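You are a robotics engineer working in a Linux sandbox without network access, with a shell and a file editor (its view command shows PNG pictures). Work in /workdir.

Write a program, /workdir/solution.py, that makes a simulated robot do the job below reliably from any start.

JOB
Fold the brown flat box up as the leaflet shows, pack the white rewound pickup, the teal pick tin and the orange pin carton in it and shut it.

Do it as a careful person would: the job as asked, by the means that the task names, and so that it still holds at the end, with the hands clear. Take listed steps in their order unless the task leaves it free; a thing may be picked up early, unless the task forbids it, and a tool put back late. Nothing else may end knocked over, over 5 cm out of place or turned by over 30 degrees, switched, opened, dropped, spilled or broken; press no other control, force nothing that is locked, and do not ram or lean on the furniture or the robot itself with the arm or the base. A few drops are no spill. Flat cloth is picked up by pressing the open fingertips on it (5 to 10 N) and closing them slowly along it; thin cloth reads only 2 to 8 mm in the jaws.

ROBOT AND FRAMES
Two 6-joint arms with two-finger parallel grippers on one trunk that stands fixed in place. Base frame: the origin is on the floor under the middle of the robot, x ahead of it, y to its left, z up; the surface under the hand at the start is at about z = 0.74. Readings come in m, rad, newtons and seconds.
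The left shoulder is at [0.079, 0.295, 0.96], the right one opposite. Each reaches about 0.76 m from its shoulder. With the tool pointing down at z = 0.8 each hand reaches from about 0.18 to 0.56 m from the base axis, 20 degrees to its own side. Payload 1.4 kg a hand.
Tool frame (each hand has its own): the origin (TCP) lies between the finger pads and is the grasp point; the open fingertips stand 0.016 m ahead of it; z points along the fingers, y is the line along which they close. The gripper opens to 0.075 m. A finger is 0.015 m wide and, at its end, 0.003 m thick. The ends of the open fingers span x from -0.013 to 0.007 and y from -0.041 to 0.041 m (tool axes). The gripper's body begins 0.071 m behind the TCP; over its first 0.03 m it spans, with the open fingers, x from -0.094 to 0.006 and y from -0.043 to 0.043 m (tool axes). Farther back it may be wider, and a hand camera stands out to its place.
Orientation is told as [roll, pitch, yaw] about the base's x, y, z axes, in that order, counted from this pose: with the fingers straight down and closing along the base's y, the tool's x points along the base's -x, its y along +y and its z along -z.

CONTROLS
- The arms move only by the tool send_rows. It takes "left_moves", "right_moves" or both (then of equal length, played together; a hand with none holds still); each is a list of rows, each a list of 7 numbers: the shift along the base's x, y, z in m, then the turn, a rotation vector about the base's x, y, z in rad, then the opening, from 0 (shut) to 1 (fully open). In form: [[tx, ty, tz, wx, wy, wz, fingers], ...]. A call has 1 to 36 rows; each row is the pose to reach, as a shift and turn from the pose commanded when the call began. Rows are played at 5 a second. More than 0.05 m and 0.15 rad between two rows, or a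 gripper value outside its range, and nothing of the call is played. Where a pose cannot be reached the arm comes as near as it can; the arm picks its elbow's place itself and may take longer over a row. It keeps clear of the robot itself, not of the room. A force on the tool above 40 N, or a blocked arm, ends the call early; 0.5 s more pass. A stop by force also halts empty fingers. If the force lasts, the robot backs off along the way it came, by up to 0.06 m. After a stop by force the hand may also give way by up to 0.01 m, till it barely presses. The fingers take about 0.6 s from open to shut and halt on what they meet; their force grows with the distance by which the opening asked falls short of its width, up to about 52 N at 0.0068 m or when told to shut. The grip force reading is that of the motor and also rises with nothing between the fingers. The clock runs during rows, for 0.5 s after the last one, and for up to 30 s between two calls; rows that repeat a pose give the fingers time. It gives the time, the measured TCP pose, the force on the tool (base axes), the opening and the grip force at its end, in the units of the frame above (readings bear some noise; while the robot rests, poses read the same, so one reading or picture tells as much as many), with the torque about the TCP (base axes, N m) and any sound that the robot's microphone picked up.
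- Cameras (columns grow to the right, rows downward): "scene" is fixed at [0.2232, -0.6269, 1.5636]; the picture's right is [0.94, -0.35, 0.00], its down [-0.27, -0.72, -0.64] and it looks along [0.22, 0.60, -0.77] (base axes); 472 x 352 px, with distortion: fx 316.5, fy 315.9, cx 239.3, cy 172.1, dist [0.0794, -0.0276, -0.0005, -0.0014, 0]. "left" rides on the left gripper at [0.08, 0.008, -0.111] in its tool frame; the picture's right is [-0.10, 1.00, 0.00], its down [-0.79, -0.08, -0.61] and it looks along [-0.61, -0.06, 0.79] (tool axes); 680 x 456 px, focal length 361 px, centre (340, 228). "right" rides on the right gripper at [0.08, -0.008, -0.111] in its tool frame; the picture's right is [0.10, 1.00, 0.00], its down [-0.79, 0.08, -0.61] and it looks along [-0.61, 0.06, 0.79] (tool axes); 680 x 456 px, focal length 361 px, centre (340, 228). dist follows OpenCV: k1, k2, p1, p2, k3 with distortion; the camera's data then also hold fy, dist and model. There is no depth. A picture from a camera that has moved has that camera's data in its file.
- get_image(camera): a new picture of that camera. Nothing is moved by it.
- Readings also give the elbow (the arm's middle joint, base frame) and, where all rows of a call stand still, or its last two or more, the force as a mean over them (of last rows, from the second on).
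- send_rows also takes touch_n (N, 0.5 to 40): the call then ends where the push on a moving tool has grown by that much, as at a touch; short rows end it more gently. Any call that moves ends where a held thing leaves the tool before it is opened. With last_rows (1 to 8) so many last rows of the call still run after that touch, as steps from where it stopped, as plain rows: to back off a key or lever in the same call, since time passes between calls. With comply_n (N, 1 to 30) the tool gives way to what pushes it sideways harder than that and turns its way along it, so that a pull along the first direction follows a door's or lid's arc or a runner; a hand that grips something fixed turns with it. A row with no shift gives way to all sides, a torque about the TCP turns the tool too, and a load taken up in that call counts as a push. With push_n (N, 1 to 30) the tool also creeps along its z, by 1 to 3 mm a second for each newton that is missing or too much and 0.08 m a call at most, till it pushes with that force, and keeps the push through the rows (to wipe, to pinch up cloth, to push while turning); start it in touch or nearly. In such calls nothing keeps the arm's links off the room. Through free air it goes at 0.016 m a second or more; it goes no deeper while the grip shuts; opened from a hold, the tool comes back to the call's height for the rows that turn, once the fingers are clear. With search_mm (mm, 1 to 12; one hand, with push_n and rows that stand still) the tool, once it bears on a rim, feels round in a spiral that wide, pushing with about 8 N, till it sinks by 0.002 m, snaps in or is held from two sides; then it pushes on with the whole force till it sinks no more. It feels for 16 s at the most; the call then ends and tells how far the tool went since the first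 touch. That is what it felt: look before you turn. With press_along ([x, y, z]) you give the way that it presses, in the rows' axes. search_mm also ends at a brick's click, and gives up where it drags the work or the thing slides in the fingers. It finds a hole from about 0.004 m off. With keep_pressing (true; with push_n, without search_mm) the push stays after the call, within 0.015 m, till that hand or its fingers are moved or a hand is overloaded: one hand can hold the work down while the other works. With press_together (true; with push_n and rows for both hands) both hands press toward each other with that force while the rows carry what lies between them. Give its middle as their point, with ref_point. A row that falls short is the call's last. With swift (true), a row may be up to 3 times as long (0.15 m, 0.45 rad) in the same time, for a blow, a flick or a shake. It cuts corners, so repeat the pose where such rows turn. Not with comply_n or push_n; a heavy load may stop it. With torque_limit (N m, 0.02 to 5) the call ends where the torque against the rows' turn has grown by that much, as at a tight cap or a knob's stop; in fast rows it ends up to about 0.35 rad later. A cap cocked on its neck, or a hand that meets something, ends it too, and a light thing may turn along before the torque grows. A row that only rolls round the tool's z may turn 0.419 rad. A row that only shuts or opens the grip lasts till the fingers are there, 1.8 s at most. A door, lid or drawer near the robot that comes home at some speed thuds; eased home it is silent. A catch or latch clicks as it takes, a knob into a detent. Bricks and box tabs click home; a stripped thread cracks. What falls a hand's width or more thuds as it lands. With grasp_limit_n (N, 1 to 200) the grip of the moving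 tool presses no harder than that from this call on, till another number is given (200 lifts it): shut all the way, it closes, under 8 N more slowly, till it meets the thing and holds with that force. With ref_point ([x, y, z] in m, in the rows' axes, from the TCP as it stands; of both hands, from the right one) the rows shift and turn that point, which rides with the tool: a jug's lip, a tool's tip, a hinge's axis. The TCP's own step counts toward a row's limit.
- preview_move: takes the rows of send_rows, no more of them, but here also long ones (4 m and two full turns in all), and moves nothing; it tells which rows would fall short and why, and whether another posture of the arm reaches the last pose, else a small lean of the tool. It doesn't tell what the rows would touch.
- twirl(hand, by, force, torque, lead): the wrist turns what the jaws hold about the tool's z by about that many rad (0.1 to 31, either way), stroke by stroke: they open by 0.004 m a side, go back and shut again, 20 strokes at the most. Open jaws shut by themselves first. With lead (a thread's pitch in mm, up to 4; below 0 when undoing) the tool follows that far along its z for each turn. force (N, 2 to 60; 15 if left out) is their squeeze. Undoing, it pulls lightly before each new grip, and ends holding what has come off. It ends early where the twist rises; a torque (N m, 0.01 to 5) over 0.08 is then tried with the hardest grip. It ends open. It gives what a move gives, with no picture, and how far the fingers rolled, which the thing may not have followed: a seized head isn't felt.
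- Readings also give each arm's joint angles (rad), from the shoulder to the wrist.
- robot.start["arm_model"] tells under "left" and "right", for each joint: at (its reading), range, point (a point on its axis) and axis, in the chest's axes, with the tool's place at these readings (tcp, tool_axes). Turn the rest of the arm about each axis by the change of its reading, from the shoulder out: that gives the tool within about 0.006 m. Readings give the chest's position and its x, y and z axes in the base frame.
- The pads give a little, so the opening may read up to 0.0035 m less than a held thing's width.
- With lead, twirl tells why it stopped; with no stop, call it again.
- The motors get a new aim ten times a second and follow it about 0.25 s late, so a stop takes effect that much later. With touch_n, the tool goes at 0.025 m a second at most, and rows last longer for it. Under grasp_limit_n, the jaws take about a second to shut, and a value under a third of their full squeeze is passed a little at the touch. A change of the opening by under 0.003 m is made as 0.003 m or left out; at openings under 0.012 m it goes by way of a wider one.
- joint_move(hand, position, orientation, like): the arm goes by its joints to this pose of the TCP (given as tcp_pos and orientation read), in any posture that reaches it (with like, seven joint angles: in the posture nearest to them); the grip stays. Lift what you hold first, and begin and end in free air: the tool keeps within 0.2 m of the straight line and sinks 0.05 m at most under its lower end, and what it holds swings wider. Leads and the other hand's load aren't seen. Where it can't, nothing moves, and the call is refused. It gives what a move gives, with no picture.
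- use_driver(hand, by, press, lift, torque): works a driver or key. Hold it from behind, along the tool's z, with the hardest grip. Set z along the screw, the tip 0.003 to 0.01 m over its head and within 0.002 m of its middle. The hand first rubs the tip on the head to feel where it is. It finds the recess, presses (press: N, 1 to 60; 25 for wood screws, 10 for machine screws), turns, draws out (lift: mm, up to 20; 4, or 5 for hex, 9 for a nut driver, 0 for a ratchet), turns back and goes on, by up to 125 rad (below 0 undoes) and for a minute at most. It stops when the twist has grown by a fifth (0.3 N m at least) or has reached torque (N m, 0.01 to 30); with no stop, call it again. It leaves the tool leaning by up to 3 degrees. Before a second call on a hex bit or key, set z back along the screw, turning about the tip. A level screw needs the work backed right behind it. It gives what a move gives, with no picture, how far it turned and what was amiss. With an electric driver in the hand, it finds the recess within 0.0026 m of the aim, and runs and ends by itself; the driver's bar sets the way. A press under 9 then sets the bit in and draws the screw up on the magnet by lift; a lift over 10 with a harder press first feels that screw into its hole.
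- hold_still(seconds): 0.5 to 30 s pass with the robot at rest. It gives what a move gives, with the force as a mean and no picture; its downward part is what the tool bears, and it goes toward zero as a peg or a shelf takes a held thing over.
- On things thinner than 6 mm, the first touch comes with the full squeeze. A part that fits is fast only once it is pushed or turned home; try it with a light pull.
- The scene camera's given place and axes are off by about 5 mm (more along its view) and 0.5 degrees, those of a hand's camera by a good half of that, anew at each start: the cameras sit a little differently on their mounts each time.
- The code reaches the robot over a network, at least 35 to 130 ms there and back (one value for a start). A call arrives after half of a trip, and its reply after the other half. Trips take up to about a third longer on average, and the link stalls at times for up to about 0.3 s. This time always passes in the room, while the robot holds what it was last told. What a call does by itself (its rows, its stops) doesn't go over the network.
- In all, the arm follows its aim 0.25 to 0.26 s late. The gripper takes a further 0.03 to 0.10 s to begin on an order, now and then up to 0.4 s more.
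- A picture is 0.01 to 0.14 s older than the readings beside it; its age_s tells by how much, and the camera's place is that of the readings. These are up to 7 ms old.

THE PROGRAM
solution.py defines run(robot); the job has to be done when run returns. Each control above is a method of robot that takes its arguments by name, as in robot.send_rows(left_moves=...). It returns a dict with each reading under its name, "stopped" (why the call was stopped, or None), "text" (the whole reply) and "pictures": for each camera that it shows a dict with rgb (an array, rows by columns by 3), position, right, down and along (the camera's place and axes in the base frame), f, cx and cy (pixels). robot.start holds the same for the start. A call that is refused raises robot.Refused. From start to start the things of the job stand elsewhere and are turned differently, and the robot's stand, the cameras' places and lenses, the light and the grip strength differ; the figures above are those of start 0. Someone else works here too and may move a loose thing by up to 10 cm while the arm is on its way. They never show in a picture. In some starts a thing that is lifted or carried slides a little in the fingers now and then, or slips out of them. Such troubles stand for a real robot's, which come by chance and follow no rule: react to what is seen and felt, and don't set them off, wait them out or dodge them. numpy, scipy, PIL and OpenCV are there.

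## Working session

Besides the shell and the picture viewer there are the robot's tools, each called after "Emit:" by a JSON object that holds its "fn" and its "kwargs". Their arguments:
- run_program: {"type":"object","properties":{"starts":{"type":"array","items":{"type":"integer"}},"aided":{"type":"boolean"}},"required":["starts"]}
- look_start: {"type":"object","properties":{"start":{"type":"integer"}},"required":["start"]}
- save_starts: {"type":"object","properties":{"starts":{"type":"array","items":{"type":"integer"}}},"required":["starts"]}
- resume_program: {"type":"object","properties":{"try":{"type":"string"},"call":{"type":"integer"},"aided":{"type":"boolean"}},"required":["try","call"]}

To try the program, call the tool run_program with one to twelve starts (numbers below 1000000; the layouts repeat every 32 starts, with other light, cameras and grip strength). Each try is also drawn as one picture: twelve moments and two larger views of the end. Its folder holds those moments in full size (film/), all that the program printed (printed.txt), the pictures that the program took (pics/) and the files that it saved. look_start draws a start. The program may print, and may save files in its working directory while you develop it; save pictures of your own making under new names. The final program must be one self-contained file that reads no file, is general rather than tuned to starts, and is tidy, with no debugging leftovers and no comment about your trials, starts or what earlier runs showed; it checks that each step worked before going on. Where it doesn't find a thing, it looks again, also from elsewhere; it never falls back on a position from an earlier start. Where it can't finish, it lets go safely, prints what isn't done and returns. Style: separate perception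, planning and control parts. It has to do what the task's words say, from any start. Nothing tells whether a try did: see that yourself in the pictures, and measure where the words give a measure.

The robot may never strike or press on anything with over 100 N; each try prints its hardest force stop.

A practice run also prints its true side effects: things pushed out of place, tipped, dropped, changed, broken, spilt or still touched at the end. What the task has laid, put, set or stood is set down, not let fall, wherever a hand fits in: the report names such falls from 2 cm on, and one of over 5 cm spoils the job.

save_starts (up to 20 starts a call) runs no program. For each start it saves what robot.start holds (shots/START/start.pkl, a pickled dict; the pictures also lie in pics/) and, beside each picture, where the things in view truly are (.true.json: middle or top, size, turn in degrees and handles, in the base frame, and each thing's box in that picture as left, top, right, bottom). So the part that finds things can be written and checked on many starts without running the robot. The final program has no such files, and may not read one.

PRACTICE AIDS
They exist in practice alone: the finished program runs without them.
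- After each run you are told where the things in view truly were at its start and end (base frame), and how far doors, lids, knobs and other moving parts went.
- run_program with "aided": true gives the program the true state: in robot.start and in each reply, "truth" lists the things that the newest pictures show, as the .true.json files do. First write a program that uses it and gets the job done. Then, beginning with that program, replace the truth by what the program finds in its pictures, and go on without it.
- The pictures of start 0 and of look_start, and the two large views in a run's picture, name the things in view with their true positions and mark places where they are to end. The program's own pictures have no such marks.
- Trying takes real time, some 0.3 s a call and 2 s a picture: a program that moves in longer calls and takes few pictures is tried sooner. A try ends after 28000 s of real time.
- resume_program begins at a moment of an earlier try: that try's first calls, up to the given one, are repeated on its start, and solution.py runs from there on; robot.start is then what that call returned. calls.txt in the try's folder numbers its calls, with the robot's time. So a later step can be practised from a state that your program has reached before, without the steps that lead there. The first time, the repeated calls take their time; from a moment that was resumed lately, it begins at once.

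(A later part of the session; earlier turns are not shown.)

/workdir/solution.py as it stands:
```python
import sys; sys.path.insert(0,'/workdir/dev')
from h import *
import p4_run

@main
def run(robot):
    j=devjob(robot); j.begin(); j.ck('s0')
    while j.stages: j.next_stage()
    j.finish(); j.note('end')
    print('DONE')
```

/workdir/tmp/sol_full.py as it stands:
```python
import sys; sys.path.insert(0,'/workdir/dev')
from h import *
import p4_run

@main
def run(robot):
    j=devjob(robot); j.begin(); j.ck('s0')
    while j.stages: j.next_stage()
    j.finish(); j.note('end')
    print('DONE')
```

```bash
cd /workdir/dev; sed -n 1,380p p3_job.py
```

```text
from p2_ctl import *  # DEV
# ============================================================================
# Planning: hand paths in the box's frame, in mm, degrees and newtons
# ============================================================================

SIDE_OF = {"left": -1, "right": 1}
OTHER = {"left": "right", "right": "left"}
SHUT_FINGERS = finger_edges()
UPRIGHT = 91.0


def cos_sin(degrees):
    return np.cos(degrees * DEG), np.sin(degrees * DEG)


def parked(hand):
    side = SIDE_OF[hand]
    return Way(hand_pose((0.29, -side * 0.32, 0.94), side * 0.3), 0.0)


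def within_reach(chain, view, resort):
    """The pose nearest to a view, on the way to a comfortable one, that the arm reaches."""
    poses = [blend(view, resort, share) for share in np.arange(0, 1.01, 0.05)]
    return poses[int(np.argmax(chain.slack(np.array(poses), OPENING) > 0.012))]


def survey_views(chain, hand, centre):
    """Views of the blank and of the table round it, in postures that differ in every joint."""
    out = -SIDE_OF[hand]
    x, y = np.clip(centre[0], 0.35, 0.47), centre[1]
    views = [hand_pose((x - 0.07, y + out * 0.03, 0.92)),
             hand_pose((x - 0.06, y + out * 0.03, 0.87), -out * 0.3, (-0.35, 0)),
             hand_pose((x - 0.04, y - out * 0.04, 0.87), out * 0.7, (0, out * 0.3)),
             hand_pose((x - 0.03, y + out * 0.10, 0.89), -out * 0.9, (0, out * 0.15)),
             hand_pose((x + 0.03, y + out * 0.08, 0.89), -out * 1.5),
             hand_pose((x - 0.10, y + out * 0.19, 0.92), -out * 0.1, (0.3, 0))]
    return [Way(within_reach(chain, view, hand_pose((0.33, out * 0.2, 0.9))), OPENING) for view in views]


def box_view(chain, hand, box, spot, width=0.0):
    """A view across the box from the hand's own side, with the fingertips at a spot (mm)."""
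    out = -SIDE_OF[hand]
    tip = apply(box, np.array(spot) * MM * (-out * np.sign(-box[1, 0]), 1, 1))
    view = hand_pose(tip, wrap(yaw_of(box) + np.pi / 2, np.pi) - out * np.pi / 2)
    return Way(within_reach(chain, view, hand_pose((0.34, out * 0.15, tip[2]), -out * 1.0)), width)


def search_points(last):
    """Where to look for an item, beginning round the place where it was last seen."""
    ring = last + np.array([(0, 0, 0), (-0.09, 0, 0), (0, 0.1, 0), (0, -0.1, 0)])
    grid = [np.array([x, y, TABLE_Z]) for x, y in product((0.25, 0.42), (-0.3, -0.12, 0.12, 0.3))]
    return [*ring, *sorted(grid, key=lambda point: np.linalg.norm(point - last))]


def table_view(chain, hand, point):
    """A view of the table round a point."""
    outward = unit((point - chain.points[0]) * (1, 1, 0))
    view = hand_pose((*(point - 0.015 * outward)[:2], TABLE_Z + 0.18), np.arctan2(outward[1], outward[0]))
    resort = hand_pose((*(chain.points[0] + 0.33 * outward)[:2], TABLE_Z + 0.18), yaw_of(view) + np.pi, -0.2 * outward[:2])
    return Way(within_reach(chain, view, resort), OPENING)


class Site:
    """The box's place, with an extra lean of the hand and a shift toward the lid that ease the reach."""

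    def __init__(self, box, ease=(0.0, 0.0, 0.0)):
        self.box, self.ease = box, np.array(ease, float)

    def way(self, tip, heading=0.0, lean=(0.0, 0.0), effort=(0.0, 0.0, 0.0), width=0.0, finger=0.0, tilt=0.0):
        """A waypoint for a fingertip. At heading 0 the fingers' slanted edges face the lid.

        After its lean, the hand's top is tilted toward the box's front.
        """
        tip = (tip + self.ease[2] * Y) * MM
        hand = about(tip, tilt * DEG * X) @ hand_pose(tip, (heading + 90) * DEG, (self.ease[:2] + lean) * DEG, finger * MM)
        return Way(self.box @ hand, width * MM, self.box[:3, :3] @ np.array(effort, float))

    def lifted(self, height):
        return Site(pose(height * MM * Z) @ self.box, self.ease)

    def tip_of(self, arm, finger=0.0):
        return apply(inverse(self.box) @ arm.tool, TIP + finger * MM * Y) / MM

    def against(self, name, angles, spot, heading=0.0, lean=(0.0, 0.0), push=0.0, gap=0.0):
        """The shut fingers on a panel's outer face, with their tips over a spot of the flat blank."""
        frame = panel_frames({key: angle * DEG for key, angle in angles.items()})[name]
        tip, inward = apply(frame, np.array([*spot, 0.0]) * MM) / MM, frame[:3, 2]
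        fingers = apply(self.way(tip, heading, lean).pose, SHUT_FINGERS)
        shift = min(outer_gap(name, self.box @ frame, fingers) / MM, 0.0) - gap
        return self.way(tip + shift * inward, heading, lean, push * inward)


def raised(way, height):
    return Way(pose(height * MM * Z) @ way.pose, way.width, way.effort)


def steps(first, last, size):
    return np.linspace(first, last, int(round(abs(last - first) / size)) + 1)


class Hold:
    """The other hand's shut fingers, which press the box on the mat and lean away from the working hand."""

    SPOTS = {  # step: spot, force, heading, lean outward and forward
        "side": ((50, 0, 2), 17, 0, (20, 0)),
        "front ear": ((55, 140, 2), 12, 0, (20, -10)),
        "back ear": ((55, -10, 2), 12, 0, (20, 0)),
        "catch": ((30, 2, 2), 17, 30, (28, 0)),
        "roll": ((40, 16, 2), 16, 32, (25, 0)),
        "lip": ((50, 150, 2), 17, 0, (20, -22)),
        "corner": ((86, -49, 47), 14, -56, (37, -10)),
    }

    def __init__(self, site, hand, step):
        (x, y, self.level), self.force, heading, lean = self.SPOTS[step]
        side = SIDE_OF[hand]
        self.site, self.hand, self.spot = site, hand, np.array([side * x, y])
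        self.heading, self.lean = side * heading, (side * lean[0], lean[1])

    def over(self, height, shift=(0.0, 0.0)):
        return self.site.way((*(self.spot + shift), height), self.heading, self.lean)

    def down(self, counter=(0.0, 0.0)):
        return self.site.way((*self.spot, self.level), self.heading, self.lean, (*counter, -self.force))

    def touch(self):
        """They touch before they press, since the told pose of a pressing hand lies aside of its true one."""
        return [self.over(100), self.over(self.level + 10), self.over(self.level - 2)]

    def feel(self, arm):
        """Takes on the height at which they have met the card, if that is higher than was thought."""
        self.level = max(self.level, self.site.tip_of(arm)[2] - 1)

    def lift_off(self, *outward):
        side = SIDE_OF[self.hand]
        return [self.over(self.level)] + [self.over(self.level + 1.2 * shift, (side * shift, 0)) for shift in outward]

    def bears(self, arm):
        return self.site.tip_of(arm)[2] > self.level - 14


class Flap:
    """A panel that lies flat, to be lifted by one hand's shut fingers.

    A side is folded up and over. A wing is only bent up to a lip, since the flat lid offers no other hold.
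    """

    KINDS = {  # panel, hinge, depth, the crease's moment, the press on the edge, the usual lean
        "side": ("side", (96.5, 0), 43.4, 180, 15, 0),
        "lip": ("wing", (92, 166), 35.5, 210, 17, -22),
    }
    BESIDE, CATCH, HOOKED, PEAK = 15.0, 38.0, 78.0, 160.0

    def __init__(self, site, hand, kind):
        self.name, hinge, self.depth, self.moment, self.press, lean = self.KINDS[kind]
        self.site, self.lean = site, np.array([0, lean])
        self.hinge, self.inward = np.array([SIDE_OF[hand] * hinge[0], hinge[1], 1.5]), -SIDE_OF[hand] * X
        self.edge = 0.27 * self.press - self.depth  # Where the pressing fingertips read, since the arm gives unseen.

    def way(self, ahead, up, lean=0.0, effort=(0.0, 0.0)):
        return self.site.way(self.hinge + ahead * self.inward + up * Z, 0.0, self.lean - lean * self.inward[:2],
                             effort[0] * self.inward + effort[1] * Z)

    def tip(self, arm):
        return self.site.tip_of(arm)

    def place_of(self, arm):
        offset = self.tip(arm) - self.hinge
        return offset @ self.inward, offset[2]

    def gap(self, arm):
        """How far the fingertips are short of where they would be if they pressed on the flat panel's edge."""
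        return self.edge - self.place_of(arm)[0]

    def sliding(self, gap, up, press=0.0, down=0.0):
        """The upright fingers beside the flat panel's edge."""
        return self.way(self.edge - gap, up - 1.5, 0, (press, -down))

    def caught(self, start, angle):
        """The free edge sticks to the fingertips by friction and goes with them along its arc."""
        c, s = cos_sin(angle)
        lift, press = self.moment / self.depth * min(1.0, angle / 20), self.press - 1
        return self.way(start[0] + self.depth * (1 - c), start[1] + self.depth * s, 0,
                        (press * c + lift * s, lift * c - press * s))

    def turned(self, start, arm):
        """The angle by which the fingertips have gone round the hinge."""
        ahead, up = np.subtract(self.place_of(arm), start)
        return np.arctan2(up, self.depth - ahead) / DEG

    def on_edge(self, angle, share, lean=28.0):
        """The free edge rests on the leaning fingers' face, pressed toward the hinge so that it doesn't slip."""
        (c, s), (lean_c, lean_s) = cos_sin(angle), cos_sin(lean)
        above_tip = np.interp(angle, [55, 78], [9, 13])
        half, lift = 2.5 + 0.16 * above_tip, share * self.moment / self.depth
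        press = share * np.interp(angle, [20, 65], [6, 0])
        return self.way(-self.depth * c - 1.5 * s + above_tip * lean_s - half * lean_c,
                        self.depth * s - 1.5 * c - above_tip * lean_c - half * lean_s,
                        lean, (lift * s + press * c, lift * c - press * s))

    def on_face(self, angle, push=0.0):
        """The fingertips push on the outer face."""
        c, s = cos_sin(angle)
        lean, radius = np.interp(angle, [80, 110], [28, 10]), self.depth - np.interp(angle, [110, 150], [15, 10])
        stand_off = 1.5 + 2.5 * abs(cos_sin(angle + lean - 90)[0])
        return self.way(-radius * c - stand_off * s, radius * s - stand_off * c, lean, (push * s, push * c))

    @staticmethod
    def strain(angle, rest):
        """The share of its moment with which a crease resists: all of it from about twice its angle of rest on."""
        return np.clip((angle - rest) / (0.9 * rest), 0, 1)

    def hook(self, rest):
        """Gets under the edge of a panel that rests at an angle."""
        return [self.sliding(self.BESIDE, 0.6 * self.depth), self.way(-self.depth - 10, 4, 28), self.on_edge(17, 0),
                *[self.on_edge(angle, 0.85 * self.strain(angle, rest)) for angle in steps(21, 39, 6)]]

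    def hooked_at(self, arm):
        """The angle of a panel whose edge rests on the leaning fingers."""
        ahead, up = self.place_of(arm)
        return np.arctan2(up + 9.8, 0.7 - ahead) / DEG

    def over(self, rest):
        """Takes a panel that is nearly upright on to its peak."""
        def push(angle):
            return 0.65 * self.strain(angle, rest) * self.moment / (self.depth - 8)

        return ([self.on_face(angle, push(angle)) for angle in steps(82, 130, 12)]
                + [self.on_face(angle, np.interp(angle, [130, self.PEAK], [push(130), 14])) for angle in steps(135, self.PEAK, 6)])

    def back_over(self):
        return [self.on_face(angle) for angle in steps(self.PEAK - 10, 70, 20)] + [self.way(-25, 75, 20)]

    def unhook(self):
        return [self.on_edge(55, 0), self.on_edge(35, 0), self.way(-self.depth - 10, 15, 28), self.way(-self.depth - 10, 75, 20)]


def ear_way(site, hand, end, angle, push=0.0):
    """The shut fingers low on a standing ear, leaning away from it so that they don't tilt the side."""
    side = SIDE_OF[hand]
    if end == "back":
        heading, lean = 0.0, (side * np.interp(angle, [60, 120], [24, -4]), 0.0)
    else:
        c, s = cos_sin(np.clip(angle, 0, 50))
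        heading, lean = -side * np.clip(angle, 0, 50), (side * 20 * c, -20 * s)
    return site.against(f"{hand} {end} ear", {f"{hand} side": 88, f"{hand} {end} ear": angle},
                        (side * 108, 91 if end == "back" else -92), heading, lean, push)


def ear_grip(site, hand, angle, width=0.0):
    """The jaws on a front ear's faces, which the wrist can follow from about half of its way on.

    The site's lean toward the lid becomes one along the ear. Near the slot in the floor, the side is
    tilted outward a little, which keeps the ear's end out of it.
    """
    side, (c, s), along = SIDE_OF[hand], cos_sin(angle), 2 * max(site.ease[1], 0)
    folds = {f"{hand} side": np.interp(angle, [78, 88, 110, 130], [89, 85, 85, 88]), f"{hand} front ear": angle}
    return Site(site.box).way(folded(f"{hand} front ear", (side * 118, -83, 1.5), **folds), side * (180 - angle),
                              (side * along * s, along * c), width=width)


class Front:
    """The front wall with its top and the inner wall, which are raised together and then rolled in."""

    HINGE, MOMENT, RADIUS, JAWS, BESIDE = -56.6, 330.0, 75.0, 72.0, 11.0
    press = 7.0

    def __init__(self, site, hand):
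        self.site, self.side = site, SIDE_OF[hand]
        self.inward = -self.side * X

    def by_edge(self, angle, gap, up, effort):
        """The pad of the outer finger faces the inner wall's side edge, so much above it.

        The hand is nearly upright for the first bite; after that it is canted so that the other finger stays off the card.
        """
        (c, s), cant = cos_sin(angle), np.interp(angle, [2, 12], [6, 17]) - min(up, 0)
        tip = (self.side * (91.7 + gap - 0.33 * effort[0]), self.HINGE - 6 - self.RADIUS * c + up * s, self.RADIUS * s + up * c)
        return self.site.way(tip, -self.side * (3 + cant * s), (self.side * cant * c, 0),
                             np.array(effort) * (-self.side, 1, 1), self.JAWS, -self.side * self.JAWS / 2)

    def tip(self, arm):
        return self.site.tip_of(arm, -self.side * self.JAWS / 2)

    def gap(self, arm):
        """How far that pad is short of where it would be if it pressed on the edge."""
        return self.side * self.tip(arm)[0] - 87.0

    def sliding(self, gap, up, press=0.0, down=0.0):
        return raised(self.by_edge(0, gap, 0, (press, 0, -down)), up)

    def caught(self, angle, up, press=press, away=0.0):
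        """The edge sticks to the pad and goes with it along its arc."""
        c, s = cos_sin(angle)
        lift = 0.8 * self.MOMENT / self.RADIUS * min(1.0, angle / 14) * (press > 0)
        return self.by_edge(angle, away, up, (press, lift * s, lift * c))

    def behind(self, y, z, effort=(0.0, 0.0), width=0.0):
        """The jaws across the wall, with the tip of the finger that is nearer to the lid at a point."""
        return self.site.way((self.side * 36, y, z), self.side * 90, (self.side * 20, 0), (0, *effort), width,
                             -self.side * width / 2)

    def pushed_up(self, angle, push=0.0):
        c, s = cos_sin(angle)
        return self.behind(self.HINGE - 91 * c - 1.5 * s - 4.7, 91 * s - 1.5 * c - 12, (push * s, push * c))

    def rolled(self, roll, push, slack=None):
        """A fingertip on the inner wall's face. With slack, the other finger is that far from the front wall."""
        top = min(max(roll / 2, roll - 12), 90)
        frame = panel_frames({"front": 91 * DEG, "top": top * DEG, "inner": (roll - top) * DEG})["inner"]
        _, y, z = apply(frame, np.array([0, -139.5, 0]) * MM) / MM
        y -= 2.5 * np.clip((100 - roll) / 20, 0, 1)
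        effort = push * frame[1:3, 2] * (np.clip((90 - roll) / 30, 0, 1), 1)
        return self.behind(y, z, effort, 0.0 if slack is None else max(0.0, y + 58.1 + slack))

    def astride(self, z, width, down_force=0.0):
        return self.behind(-53.2 + width / 2, z, (0, -down_force), width)

    def on_top(self, z, down_force=0.0):
        """The shut fingertips aslant across the finished wall's top."""
        return self.site.way((self.side * 30, -52, z), self.side * 50, (self.side * 8, 0), (0, 0, -down_force))


def clamp_way(site, hand, height, width, down_force=0.0):
    """The jaws across the finished front wall, near the hand's own end of it."""
    side = SIDE_OF[hand]
    return site.way((side * 62, -53.2, height), side * 90, (side * 28, 0), (0, 0, -down_force), width)


def carrying_way(site, hand, height, width):
    """The jaws across the standing side that is at the hand's own end of the box."""
    return site.way((SIDE_OF[hand] * 96.5, 8, height), width=width)


def lifting_way(site, hand, height, width=0.0, cant=0.0):
    """The same for a box that lies the wrong way round, canted by as much as the crease gives under its weight."""
    return site.way((-SIDE_OF[hand] * 96.5, 8, height), 180, (-SIDE_OF[hand] * cant, 0), width=width)


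def facing(box):
    """The box's pose, turned half round if its lid points toward the robot. Floor and sides are alike in both."""
    return box if box[0, 1] > 0 else box @ pose(rotation=turn(np.pi * Z))


def ready_way(box, hand):
    """Beside the box and well above it, from where the hand can go to any step."""
    return Site(facing(box)).way((SIDE_OF[hand] * 190, -20, 125), 0, (SIDE_OF[hand] * 15, -8))


def folded(name, point, **angles):
    """Where a point of the flat blank goes when the given folds are made."""
    return apply(panel_frames({key: angle * DEG for key, angle in angles.items()})[name], np.array(point) * MM) / MM


def backed_off(way, distance):
    return Way(way.pose @ pose(-distance * MM * Z), way.width, way.effort)


class Lid:
    """The back wall with the lid and its flap."""

    FLAP_PEAK, WING_PEAK, LIP_HOLD = 126.0, 163.0, 58.0

    def __init__(self, site, hand):
        self.site, self.side, self.wing = site, SIDE_OF[hand], hand + " wing"

    def on_wing(self, back, wing, spot=(29, 173)):
        """Where a spot of the wing is, given by its distance from the crease and its place along it."""
        return folded(self.wing, (self.side * (92 + spot[0]), spot[1], 1.5), back=back, **{self.wing: wing})

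    def across_wing(self, tip, back, wing, aslant, width, effort, outer=False):
        """The jaws across a wing. At aslant 0 the fingers point down along its crease, at 90 toward it."""
        c, s = cos_sin(wing)
        return self.site.way(tip, self.side * (90 - wing), (self.side * aslant * c, -aslant * s), effort, width,
                             -self.side * width / 2 * outer, back - 90)

    def by_lip(self, back, wing, width, lift=0.0, out=0.0):
        """The jaws on a wing that stands off the lid. It pivots in them while it is carried round the back wall's foot."""
        c, s = cos_sin(back)
        return backed_off(self.across_wing(self.on_wing(back, wing, (19, 165)), back, max(wing, self.LIP_HOLD),
```

```bash
cd /workdir/dev; sed -n 380,747p p3_job.py; cat ../tmp/q_a.txt ../tmp/q_b.txt
```

```text
        return backed_off(self.across_wing(self.on_wing(back, wing, (19, 165)), back, max(wing, self.LIP_HOLD),
                                           110 - 0.6 * back, width, (0, -lift * s, lift * c)), out)

    def behind_wing(self, back, width, push=0.0, gap=0.0):
        """The outer finger behind a flat wing in the air, with the hand held as for the upright lid."""
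        tip = self.on_wing(back, 0) + (1.5 + gap + 12 * cos_sin(back)[0]) * Y
        return self.across_wing(tip, 90, 0, 37, width, (0, -push, 0), outer=True)

    def twisting(self, back, wing, width=0.0, out=0.0):
        """The jaws on the wing's faces, near its free edge, so that a finger still fits between it and the lid."""
        share, aslant = np.clip((back - 60) / 30, 0, 1), 37 + np.interp(wing, [60, 100], [0.55, 0.25]) * (90 - back)
        return backed_off(self.across_wing(self.on_wing(back, wing), back, wing, aslant, width,
                                           (0, -2.5 * share, -3 * share)), out)

    def by_flap(self, back, lid, flap, width, out=0.0):
        """The jaws on the flap's faces, coming in aslant from the hand's side."""
        tip = folded("flap", (self.side * 42, 211, 1.5), back=back, lid=lid, flap=flap)
        return backed_off(self.site.way(tip, self.side * 90, (self.side * 40, 0), width=width,
                                        tilt=back + lid + flap - 90), out)

    def rear_finger(self, tip, tilt, width, effort=(0.0, 0.0, 0.0)):
        return self.site.way((self.side * 12, *tip[1:]), self.side * 90, (self.side * 22, 0), effort, width,
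                             -self.side * width / 2, tilt)

    def pushed_over(self, back, lid, flap, push=0.0, gap=0.0):
        """The rear finger behind the lid, with the flap between the open jaws."""
        slope = back + lid
        tilt = np.interp(slope, [45, 80, 115, 148], [22, 10, 10, -8])
        ridge, end = (folded(name, (0, y, 0), back=back, lid=lid, flap=flap) for name, y in (("lid", 202.6), ("flap", 238.2)))
        behind = np.array([0, *cos_sin(tilt)])
        tip = ridge - np.interp(slope, [100, 145], [16, 42]) * np.array([0, *cos_sin(max(slope, 90 + tilt))])
        tip += (max((end - tip) @ behind, 0.0) + gap) * behind
        c, s = cos_sin(slope)
        bite = np.interp(slope, [50, 80], [2.0, 0.0]) * (gap == 0)
        return self.rear_finger(tip, tilt, 75, np.array([0, -push * s, push * c]) - bite * behind)

    def pushed_back(self, back, lid, flap, push=0.0, gap=0.0):
        """The shut fingers in front of the lid: on the flap's end while that overhangs, then at its foot."""
        foot, end = (folded(name, (0, y, 3), back=back, lid=lid, flap=flap) for name, y in (("lid", 190), ("flap", 238.2)))
        ahead, (c, s) = -np.array([0, *cos_sin(18)]), cos_sin(back + lid)
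        _, y, z = foot + (max((end - foot) @ ahead, 0.0) + gap) * ahead
        return self.site.way((self.side * 30, y, z), self.side * 90, (self.side * 22, 0), (0, push * s, -push * c), tilt=32)

    def touched(self, arm):
        """The lid's angle and the spot on it, judged by the rear fingertip that rests there."""
        _, y, z = self.site.tip_of(arm, -self.side * arm.width / MM / 2) - folded("lid", (0, 99.8, 1.5), back=UPRIGHT)
        radius = np.hypot(y, z)
        return np.arctan2(z, y) / DEG + 1.5 / radius / DEG - UPRIGHT, 99.8 + radius

    def pressed(self, spot, lid, tilt, width, effort=(0.0, 0.0)):
        """The rear fingertip on a spot of the lid."""
        return self.rear_finger(folded("lid", (0, spot, 0), back=UPRIGHT, lid=lid), tilt, width, (0, *effort))

    def tucking(self, spot, lid, flap, inward, lever=28.0):
        """The rear fingertip holds the lid down while the front one pushes the flap in, so far from its crease."""
        _, behind, above = (folded("flap", (0, 202.6 + lever, 0), back=UPRIGHT, lid=lid, flap=flap)
                            - folded("lid", (0, spot, 0), back=UPRIGHT, lid=lid))
        return self.pressed(spot, lid, -np.arctan2(above, -behind) / DEG, min(np.hypot(behind, above), OPENING / MM),
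                            (inward, -1.5))

    def lag(self, arm):
        """The way from the fingertips to their aim."""
        return (apply(arm.aim, TIP) - apply(arm.tool, TIP)) @ self.site.box[:3, :3] / MM


def key_ways(step, site, hand):
    """The waypoints that bound what the working hand does in a step."""
    if step.endswith(" edge"):
        flap = Flap(site, hand, step.split()[0])
        return [flap.sliding(flap.BESIDE, -2, 0, 9), flap.sliding(0, 0, flap.press, 9), flap.caught((flap.edge, -1.5), 45)]
    if step in Flap.KINDS:
        flap = Flap(site, hand, step)
        ways = [flap.sliding(flap.BESIDE, 25), flap.way(-flap.depth - 10, 4, 28), flap.on_edge(flap.HOOKED, 1)]
        return ways + [flap.on_face(130), flap.on_face(flap.PEAK, 14)] * (step == "side")
    if step == "front ear":
        return ([ear_way(site, hand, "front", angle) for angle in (-54, -20, 20, 72)] + [ear_grip(site, hand, 50, 68)]
                + [ear_grip(Site(site.box), hand, angle, 14) for angle in (78, 150)])
    if step == "back ear":
        return [ear_way(site, hand, "back", angle) for angle in (-50, 0, 60, 100, 143)]
    front, lid = Front(site, hand), Lid(site, hand)
    if step == "catch":
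        return [front.sliding(front.BESIDE, -2, 0, 9), front.sliding(front.BESIDE, 60), front.sliding(0, 0, front.press, 3),
                front.caught(14, 0), front.caught(45, 0), front.caught(86, 0)]
    if step == "roll":
        return [front.pushed_up(33), front.pushed_up(60), front.rolled(50, 0), front.astride(20, 0, 20),
                front.on_top(46, 22)]
    if step == "back":
        return [lid.by_lip(0, 42, 32), lid.by_lip(50, 58, 0), lid.by_lip(102, 58, 0)]
    if step == "wing":
        return [lid.behind_wing(46, 60, gap=14), backed_off(lid.behind_wing(46, 60, gap=14), 50), lid.twisting(42, 50, 40, 50),
                lid.twisting(90, 0), lid.twisting(90, 80), lid.twisting(90, Lid.WING_PEAK), lid.twisting(62, 100)]
    if step == "flap":
        return [lid.by_flap(44, 0, 66, 72, 70), lid.by_flap(44, 0, 46, 72), lid.by_flap(34, 0, Lid.FLAP_PEAK, 0)]
    if step == "shut":
        return [lid.pushed_over(41, 0, 68, gap=14), lid.pushed_over(90, 12, 68), lid.pushed_over(90, 56, 68),
                lid.tucking(162, 56, 118, 0, 34), lid.tucking(162, 76, 118, 0), lid.pressed(165, 90, -7, 62)]
    return [carrying_way(site, hand, 22, 40)]


def holding_ways(step, site, hand):
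    if step in ("back", "flap"):
        return [clamp_way(site, hand, 16, 30)]
    return [Hold(site, hand, "corner" if step in ("wing", "shut") else step).down()]


class Role:
    """What one hand has to reach in a step, and the extra leans with which the step still works."""

    HOLDING = [(out, lean) for out in (0, 5) for lean in (0, -8, 8, -16, 14, -24)]
    EASES = {  # step: leans outward and toward the lid, perhaps with a shift, and how much they bother
        "side": ([(0, lean) for lean in (0, -8, 8, -16, 16, -24, 24, -32)], 0.5),
        "side edge": ([(0, lean) for lean in (0, -8, -16, -24, -32)], 0.4),
        "lip": ([(0, lean) for lean in (0, -7, 8, -13, 16)], 0.5),
        "lip edge": ([(0, lean) for lean in (0, -7, 8, -13, 16)], 0.5),
        "front ear": ([(0, 0), (0, -7), (0, 7), (7, 0), (0, -13), (7, -7), (0, 12), (0, 17)], 1.0),
        "back ear": ([(0, 0), (0, -7), (7, 0), (0, -13), (7, -7), (7, -14)], 2.0),
        "catch": ([(0, lean) for lean in (0, 7, -8)], 14.0),
        "roll": ([(0, 0), (7, 0), (-7, 0)], 1.5),
        "carry": ([(0, lean) for lean in (0, -8, 8, -16, 16, -24, 24, -32)], 0.15),
        "hold": (HOLDING, 0.25),
        "side hold": (HOLDING + [(-10, lean, shift) for lean in (0, 14, 22) for shift in (25, 45)], 0.25),
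    }

    def __init__(self, step, hand, holding=False):
        kind = step if not holding or step in ("back", "wing", "flap", "shut") else "side hold" if step == "side" else "hold"
        eases, bother = self.EASES.get(kind, ([(0, 0)], 0))
        self.hand, self.eases = hand, np.array([(*ease, 0)[:3] for ease in eases]) * (SIDE_OF[hand], 1, 1)
        self.bother = bother * dot(self.eases, self.eases) / 100
        ways = [(holding_ways if holding else key_ways)(step, Site(np.eye(4), ease), hand) for ease in self.eases]
        self.poses = np.array([[way.pose for way in some] + [way.strained() for way in some if way.effort.any()]
                               for some in ways])
        self.widths = np.array([way.width for way in ways[0]] + [way.width for way in ways[0] if way.effort.any()])
        points = np.concatenate([apply(way.pose, hand_points(way.width)) for way in ways[0]])
        outside = (np.abs(points[:, 0]) > 0.09) | (np.abs(points[:, 1] - 0.04) > 0.14)
        self.points = np.r_[[[0, 0, 0.1]], lowest_of(points[outside & (points[:, 2] < 0.13)], 12 * MM)]

    def costs(self, chains, boxes):
        """For each pose of the box and each lean, how awkward the role is."""
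        slack = chains[self.hand].slack(boxes[:, None, None] @ self.poses, self.widths).min(-1)
        return self.bother + shortfall(slack, 12 * MM)

    def site(self, chains, *boxes):
        return Site(boxes[0], self.eases[self.costs(chains, np.array(boxes)).max(0).argmin()])


def shortfall(margin, wanted):
    return (np.maximum(wanted - margin, 0) / (4 * MM)) ** 2


def lowest_of(points, cell):
    points = points[points[:, 2].argsort()]
    return points[np.unique(np.round(points[:, :2] / cell), axis=0, return_index=True)[1]]


@lru_cache(None)
def roles_of(step, hand):
    """The working hand's role in a step and the other hand's; for a flat panel also that of catching its edge."""
    roles = [Role(step, hand)] + ([] if step == "carry" else [Role(step, OTHER[hand], True)])
    return roles + ([Role(step + " edge", hand)] if step in Flap.KINDS else [])


def box_points(angles, spacing):
    """Points all over the box's panels, in its frame."""
    frames, points = panel_frames({name: angle * DEG for name, angle in angles.items()}), []
    for name, panel in PANELS.items():
        low, high = panel.outline.min(0) / MM, panel.outline.max(0) / MM
        grid = block((*low, 1.5), (*high, 1.5), spacing)
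        middle = panel.outline.mean(0)
        points.append(apply(frames[name], grid[within(middle + 1.001 * (panel.outline - middle), grid)]))
    return np.concatenate(points)


class Layout:
    """What lies round the box, and where the box should lie so that the arms can do the steps to come."""

    ITEM_HEIGHT = 18 * MM
    CARRY_COST = 6.0
    BEAM = 0.17
    LIFT, CANT = 34.0, 10.0

    def __init__(self, chains, table, items, berth=0.0):
        self.chains, self.table = chains, table
        self.to_fixed = (distance_transform_edt(~table.taken) - distance_transform_edt(table.taken)) * table.CELL
        self.to_items = np.min([np.ones(table.taken.shape)] + [ITEMS[name].distance(apply(inverse(place), table.ground)) - berth
                                                              for name, place in items.items()], 0)

    def under(self, frames, points):
        """For each frame, the table's cells under its points, and how far these are above an item's top."""
        placed = frames[:, :3, :3] @ points.T + frames[:, :3, 3:]
        return tuple(np.moveaxis(self.table.cells(placed.swapaxes(1, 2)), -1, 0)), placed[:, 2] - TABLE_Z - self.ITEM_HEIGHT

    def room(self, frames, points):
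        """For each frame, how far its points stay from the items and from all else, which slopes up from its foot."""
        cells, over = self.under(frames, points)
        return np.minimum(self.to_fixed[cells] + np.maximum(over, 0) / 2, np.maximum(self.to_items[cells], over)).min(1)

    def step_costs(self, boxes, steps, hand):
        return sum(role.costs(self.chains, boxes).min(1) + shortfall(self.room(boxes, role.points), 8 * MM)
                   for step in steps for role in roles_of(step, hand))

    def first_hand(self, box):
        """The hand that can best fold a side where the blank lies, and then move the blank by it."""
        if box[0, 1] > 0:
            return min(HANDS, key=lambda hand: self.step_costs(box[None], ("side", "carry"), hand)[0])
        return min(HANDS, key=lambda hand: self.step_costs(facing(box)[None], ("side",), hand)[0] + self.best_turn(box, hand)[0])

    def lying_costs(self, boxes, outline):
        """The box has to lie clear of other things, with its whole floor on the table and no item under its lid.

        If need be it may nudge an item, but nothing else.
        """
        corners = boxes[:, 0] @ np.array([(96.5, -56.6, 0, 1000), (-96.5, -56.6, 0, 1000)]).T * MM
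        cells, over = self.under(boxes, outline)
        to_fixed, to_items = (self.to_fixed[cells] + np.maximum(over, 0) / 2).min(1), self.to_items[cells].min(1)
        strict = shortfall(corners.min(1) - self.table.edge, 2 * MM) + shortfall(to_fixed, 13 * MM)
        return strict + 20 * np.maximum(strict - 15, 0) + np.minimum(shortfall(to_items, 13 * MM), 12 + np.abs(to_items) / (2 * MM))

    def stage_costs(self, boxes, stages):
        """Each stage is some steps and the hands of which one is to do them. Later ones count less."""
        costs = [np.min([self.step_costs(boxes, steps, hand) for hand in hands], 0) for steps, hands in stages]
        return costs[0] + 0.5 * sum(np.minimum(cost, 2 * self.CARRY_COST) for cost in costs[1:])

    def carry_costs(self, box, boxes, hand):
        grip = roles_of("carry", hand)[0]
        way = np.linalg.norm(boxes[:, :2, 3] - box[:2, 3], axis=1) + 0.15 * np.linalg.norm(boxes[:, 0, :2] - box[0, :2], axis=1)
        return np.maximum(grip.costs(self.chains, boxes), grip.costs(self.chains, box[None])).min(1) + way / 0.04

    def best_place(self, box, angles, stages, carriers):
        """The pose to take the box to and the hand that does it, or None if it lies well enough."""
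        outline = lowest_of(box_points(angles, 10), 16 * MM)
        lying_here = self.lying_costs(box[None], outline)[0]
        staying = lying_here + self.stage_costs(box[None], stages)[0]
        if staying < self.CARRY_COST:
            return None
        here, best = np.array([*box[:2, 3], yaw_of(box)]), np.array([0.38, box[1, 3], -90 * DEG])
        for spacing, counts in (((0.02, 0.02, 10 * DEG), (6, 7, 5)), ((0.007, 0.007, 3 * DEG), (2, 2, 2))):
            grid = np.meshgrid(*[np.arange(-count, count + 1) for count in counts])
            places = best + np.stack(grid, -1).reshape(-1, 3) * spacing
            boxes, halfway = (np.array([on_table(*place) for place in some]) for some in (places, (places + here) / 2))
            lying = np.maximum(self.lying_costs(boxes, outline), self.lying_costs(halfway, outline) - lying_here)
            carrying = np.array([self.carry_costs(box, boxes, hand) for hand in carriers])
            costs = lying + self.stage_costs(boxes, stages) + carrying.min(0) + self.CARRY_COST
            best = places[costs.argmin()]
        return (on_table(*best), carriers[carrying[:, costs.argmin()].argmin()]) if costs.min() < staying else None

    def best_turn(self, box, hand):
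        """How a hand swings a blank that lies the wrong way round over the items, ten degrees at a time.

        Gives how awkward that is, and the sites on the way.
        """
        outline = lowest_of(box_points({OTHER[hand] + " side": 90}, 10), 16 * MM)
        middle, lift = np.array([0, 45 * MM, 0]), pose(self.LIFT * MM * Z)
        start = apply(box, middle)[:2]
        spots = start + np.array(list(product(np.arange(-0.14, 0.17, 0.014), np.arange(-0.14, 0.15, 0.02))))
        strides = (np.linalg.norm(spots[:, None] - spots, axis=-1) / 0.035) ** 2
        eases = np.array(list(product([0], range(-24, 25, 8), (-25, 0, 25))))
        grips = np.array([lifting_way(Site(np.eye(4), ease), hand, 22, 0, self.CANT).pose for ease in eases])
        totals = (shortfall(self.chains[hand].slack(box @ grips, 40 * MM), 12 * MM) + 0.002 * eases[:, 1] ** 2
                  + (np.linalg.norm(spots - start, axis=1)[:, None] / 0.02) ** 2)
        trail, ends = [], []
        for turned in range(0, 200, 10):
            boxes = np.array([on_table(*spot, yaw_of(box) + SIDE_OF[hand] * turned * DEG) for spot in spots]) @ pose(-middle)
            to_robot = (boxes[:, 0, :3] @ outline.T).min(1) + boxes[:, 0, 3] - self.BEAM
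            coming = totals[None] + strides[..., None]
            trail.append((boxes, coming.argmin(1)))
            totals = (coming.min(1) + 0.4 * shortfall(self.chains[hand].slack(lift @ boxes[:, None] @ grips), 10 * MM)
                      + shortfall(np.minimum(self.room(lift @ boxes, outline), to_robot), 12 * MM)[:, None])
            if boxes[0, 0, 1] > 0.5:
                lying = self.lying_costs(boxes, outline) + roles_of("carry", OTHER[hand])[0].costs(self.chains, boxes).min(1)
                costs = totals + 2 * lying[:, None] - 4 * boxes[0, 0, 1]
                ends.append((costs.min(), len(trail), *np.unravel_index(costs.argmin(), costs.shape)))
        cost, count, spot, ease = min(ends)
        sites = []
        for boxes, came_from in trail[count - 1::-1]:
            sites.insert(0, Site(boxes[spot], eases[ease]))
            spot = came_from[spot, ease]
        return cost, [Site(box, eases[ease])] + sites


def out_of_the_way(name, place):
    """Whether an item, at a place in the box's frame, leaves room for the lid's wings and flap."""
    x, y, _ = apply(place, ITEMS[name].coloured).T / MM
    return np.abs(x).max() < 84 and -38 < y.min() and y.max() < 54


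class Packing:
    """How a hand takes an item from where it lies to a place in the box."""

    PLACES = {"pickup": (-59, 6), "tin": (47, 4), "carton": (-13, 5)}
    TIP_HEIGHT = 4 * MM
    PUT_PLAY = 8 * MM

    def __init__(self, layout, box, angles, name, place, packed):
        self.layout, self.box, self.name, self.item, self.place = layout, box, name, ITEMS[name], place
        walls = box_points(angles, 3)
        others = [apply(box @ place, ITEMS[other].surface()) for other, place in packed.items()]
        self.obstacles = cKDTree(np.concatenate([apply(box, walls[walls[:, 2] > 2 * CARD])] + others))
        self.inside = over_floor(box, place[:3, 3])
        self.pick_play = 14 * MM if self.inside else 26 * MM
        self.slot = self.free_slot()

    def free_slot(self):
        """The item's own place, or as near to it as the other items allow."""
        x, y = self.PLACES[self.name]
        shifts = np.arange(-120, 121, 4)
        slots = np.array([pose(np.array([x + shift, y, 3]) * MM, turn(90 * DEG * Z)) for shift in shifts])
        gaps = self.obstacles.query([apply(self.box @ slot, self.item.surface()) for slot in slots])[0].min(1)
        fits = [out_of_the_way(self.name, slot) for slot in slots]
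        return self.box @ slots[np.where(fits, shortfall(gaps, 14 * MM) + np.abs(shifts) / 20, np.inf).argmin()]

    def grasps(self):
        """The ways to hold the item: how awkward each is, the opening, and the tool's poses that are alike."""
        round_item = self.item.length == self.item.width
        for across, width in [(0, self.item.width)] + [(90, self.item.length)] * (self.name == "carton"):
            for lean, cant in product((0, 10, 18, 26, 35, -10), (0, -7, 7)):
                tool = hand_pose(self.TIP_HEIGHT * Z, 0.0, (-lean * DEG, cant * DEG))
                turns = np.arange(across, 360, 20 if round_item else 180) * DEG
                yield ((lean / 20) ** 2 + (cant / 4) ** 2 + across / 90, width * MM,
                       np.array([pose(rotation=turn(angle * Z)) @ tool for angle in turns]))

    def clearance(self, tools, points):
        placed = (tools[:, :3, :3] @ points.T + tools[:, :3, 3:]).swapaxes(1, 2)
        gaps = self.obstacles.query(placed, distance_upper_bound=20 * MM)[0].min(1) - CARD / 2
        return np.minimum(gaps, self.layout.room(tools, points))

    def pose_costs(self, hand, tools, width, least, heights=(0, 22, 45, 70)):
        """How awkward it is to come down to each pose of the tool. It has to keep some least distance from all."""
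        chain = self.layout.chains[hand]
        costs = shortfall(np.minimum(chain.slack(tools, width), chain.slack(pose(60 * MM * Z) @ tools, width)), 12 * MM)
        reached = costs < 10
        points = hand_points(width)
        gaps = np.min([self.clearance(pose(height * MM * Z) @ tools[reached], points) for height in heights], 0)
        costs[reached] += np.where(gaps < least, np.inf, 3 * shortfall(gaps, 8 * MM))
        rest = ready_way(self.box, hand).pose[:3, 0]
        return np.where(reached, costs + 0.5 * (1 - tools[:, :3, 0] @ rest), np.inf)

    def routes(self, hand, pick, put):
        """Ways from pick to put, the lowest first."""
        if self.inside:
            yield from ([pose(height * MM * Z) @ tool for tool in (pick, put)] for height in (12, 28))
            return
        beside = apply(self.box, np.array([SIDE_OF[hand] * 175, -10, 0]) * MM)
        for (low, high), turned in product(((28, 58), (60, 60), (125, 125)), (0.5, 0.0, 1.0)):
            via = blend(pick, put, turned)
            via[:3, 3] += beside + (self.TIP_HEIGHT + high * MM) * Z - apply(via, TIP)
            yield [pose(low * MM * Z) @ pick, via, pose((high * MM - CARD) * Z) @ put]

    def is_clear(self, hand, route, put, width):
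        points = np.r_[hand_points(width), apply(inverse(put) @ self.slot, self.item.surface())]
        tools = np.array([blend(a, b, share) for a, b in zip(route, route[1:]) for share in np.linspace(0, 1, 10)])
        return self.layout.chains[hand].slack(tools, width).min() > 0 and self.clearance(tools, points).min() > 6 * MM

    def plan(self, hands):
        """The hand, the item's width in it, the tool's poses at both ends and the route between them; or None."""
        options = []
        for hand, (bother, width, tools) in product(hands, self.grasps()):
            picks, puts = self.place @ tools, self.slot @ tools
            pick_costs = self.pose_costs(hand, picks, min(width + self.pick_play, OPENING), (1 if self.inside else 4) * MM)
            if np.isfinite(pick_costs).any():
                put_costs = self.pose_costs(hand, puts, width + self.PUT_PLAY, 1 * MM)
                options += [(bother + pick_costs[i] + put_costs[k], hand, width, picks[i], puts[k])
                            for i in pick_costs.argsort()[:2] for k in put_costs.argsort()[:2]]
        for cost, hand, width, pick, put in sorted(options, key=lambda option: option[0])[:25]:
            for route in self.routes(hand, pick, put) if cost < 40 else ():
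                if self.is_clear(hand, route, put, width):
                    self.cost = cost  # DEV
                    return hand, width, pick, put, route
        return None
```

```bash
sleep 330; cd /workdir; cat tmp/q_a.txt tmp/q_b.txt
```

```text
0 >l(400,90,-90) >l(380,3,-80) wing/r:17+20 >l(386,16,-80) >l(386,49,-80)
8 >l(307,92,-94) ears/l:7+5 ears/r:7+5 >l(300,119,-123) catch/l:8+0 >l(300,46,-100) >l(340,26,-73)
6 >l(380,11,-100) >l(373,-9,-80)
7 >l(400,110,-90) >l(380,10,-80) wing/r:17+20 >l(386,63,-80)
15 >l(394,64,-97) >l(353,11,-77)
22 >r(393,-62,-84) >l(387,25,-97) >l(386,-61,-87)
23 >l(387,-20,-83) >l(373,6,-100) >l(374,-7,-80)
24 >l(347,115,-90) >l(340,115,-120) >l(347,89,-94) >l(346,23,-74)
```

```bash
sleep 150; cd /workdir; cat tmp/q_a.txt tmp/q_b.txt; rm -rf dev_bak12; cp -r dev dev_bak12; cp tmp/sol_full.py solution.py
```

```text
0 >l(400,90,-90) >l(380,3,-80) wing/r:17+20 >l(386,16,-80) >l(386,49,-80)
8 >l(307,92,-94) ears/l:7+5 ears/r:7+5 >l(300,119,-123) catch/l:8+0 >l(300,46,-100) >l(340,26,-73)
6 >l(380,11,-100) >l(373,-9,-80)
7 >l(400,110,-90) >l(380,10,-80) wing/r:17+20 >l(386,63,-80)
9 >r(393,62,-96) >l(380,-18,-83)
10 >l(400,84,-90) >l(380,-16,-83)
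15 >l(394,64,-97) >l(353,11,-77)
22 >r(393,-62,-84) >l(387,25,-97) >l(386,-61,-87)
23 >l(387,-20,-83) >l(373,6,-100) >l(374,-7,-80)
24 >l(347,115,-90) >l(340,115,-120) >l(347,89,-94) >l(346,23,-74)
25 >l(394,39,-94) >l(373,-7,-80)
26 >l(393,67,-96) >l(340,34,-74)
```

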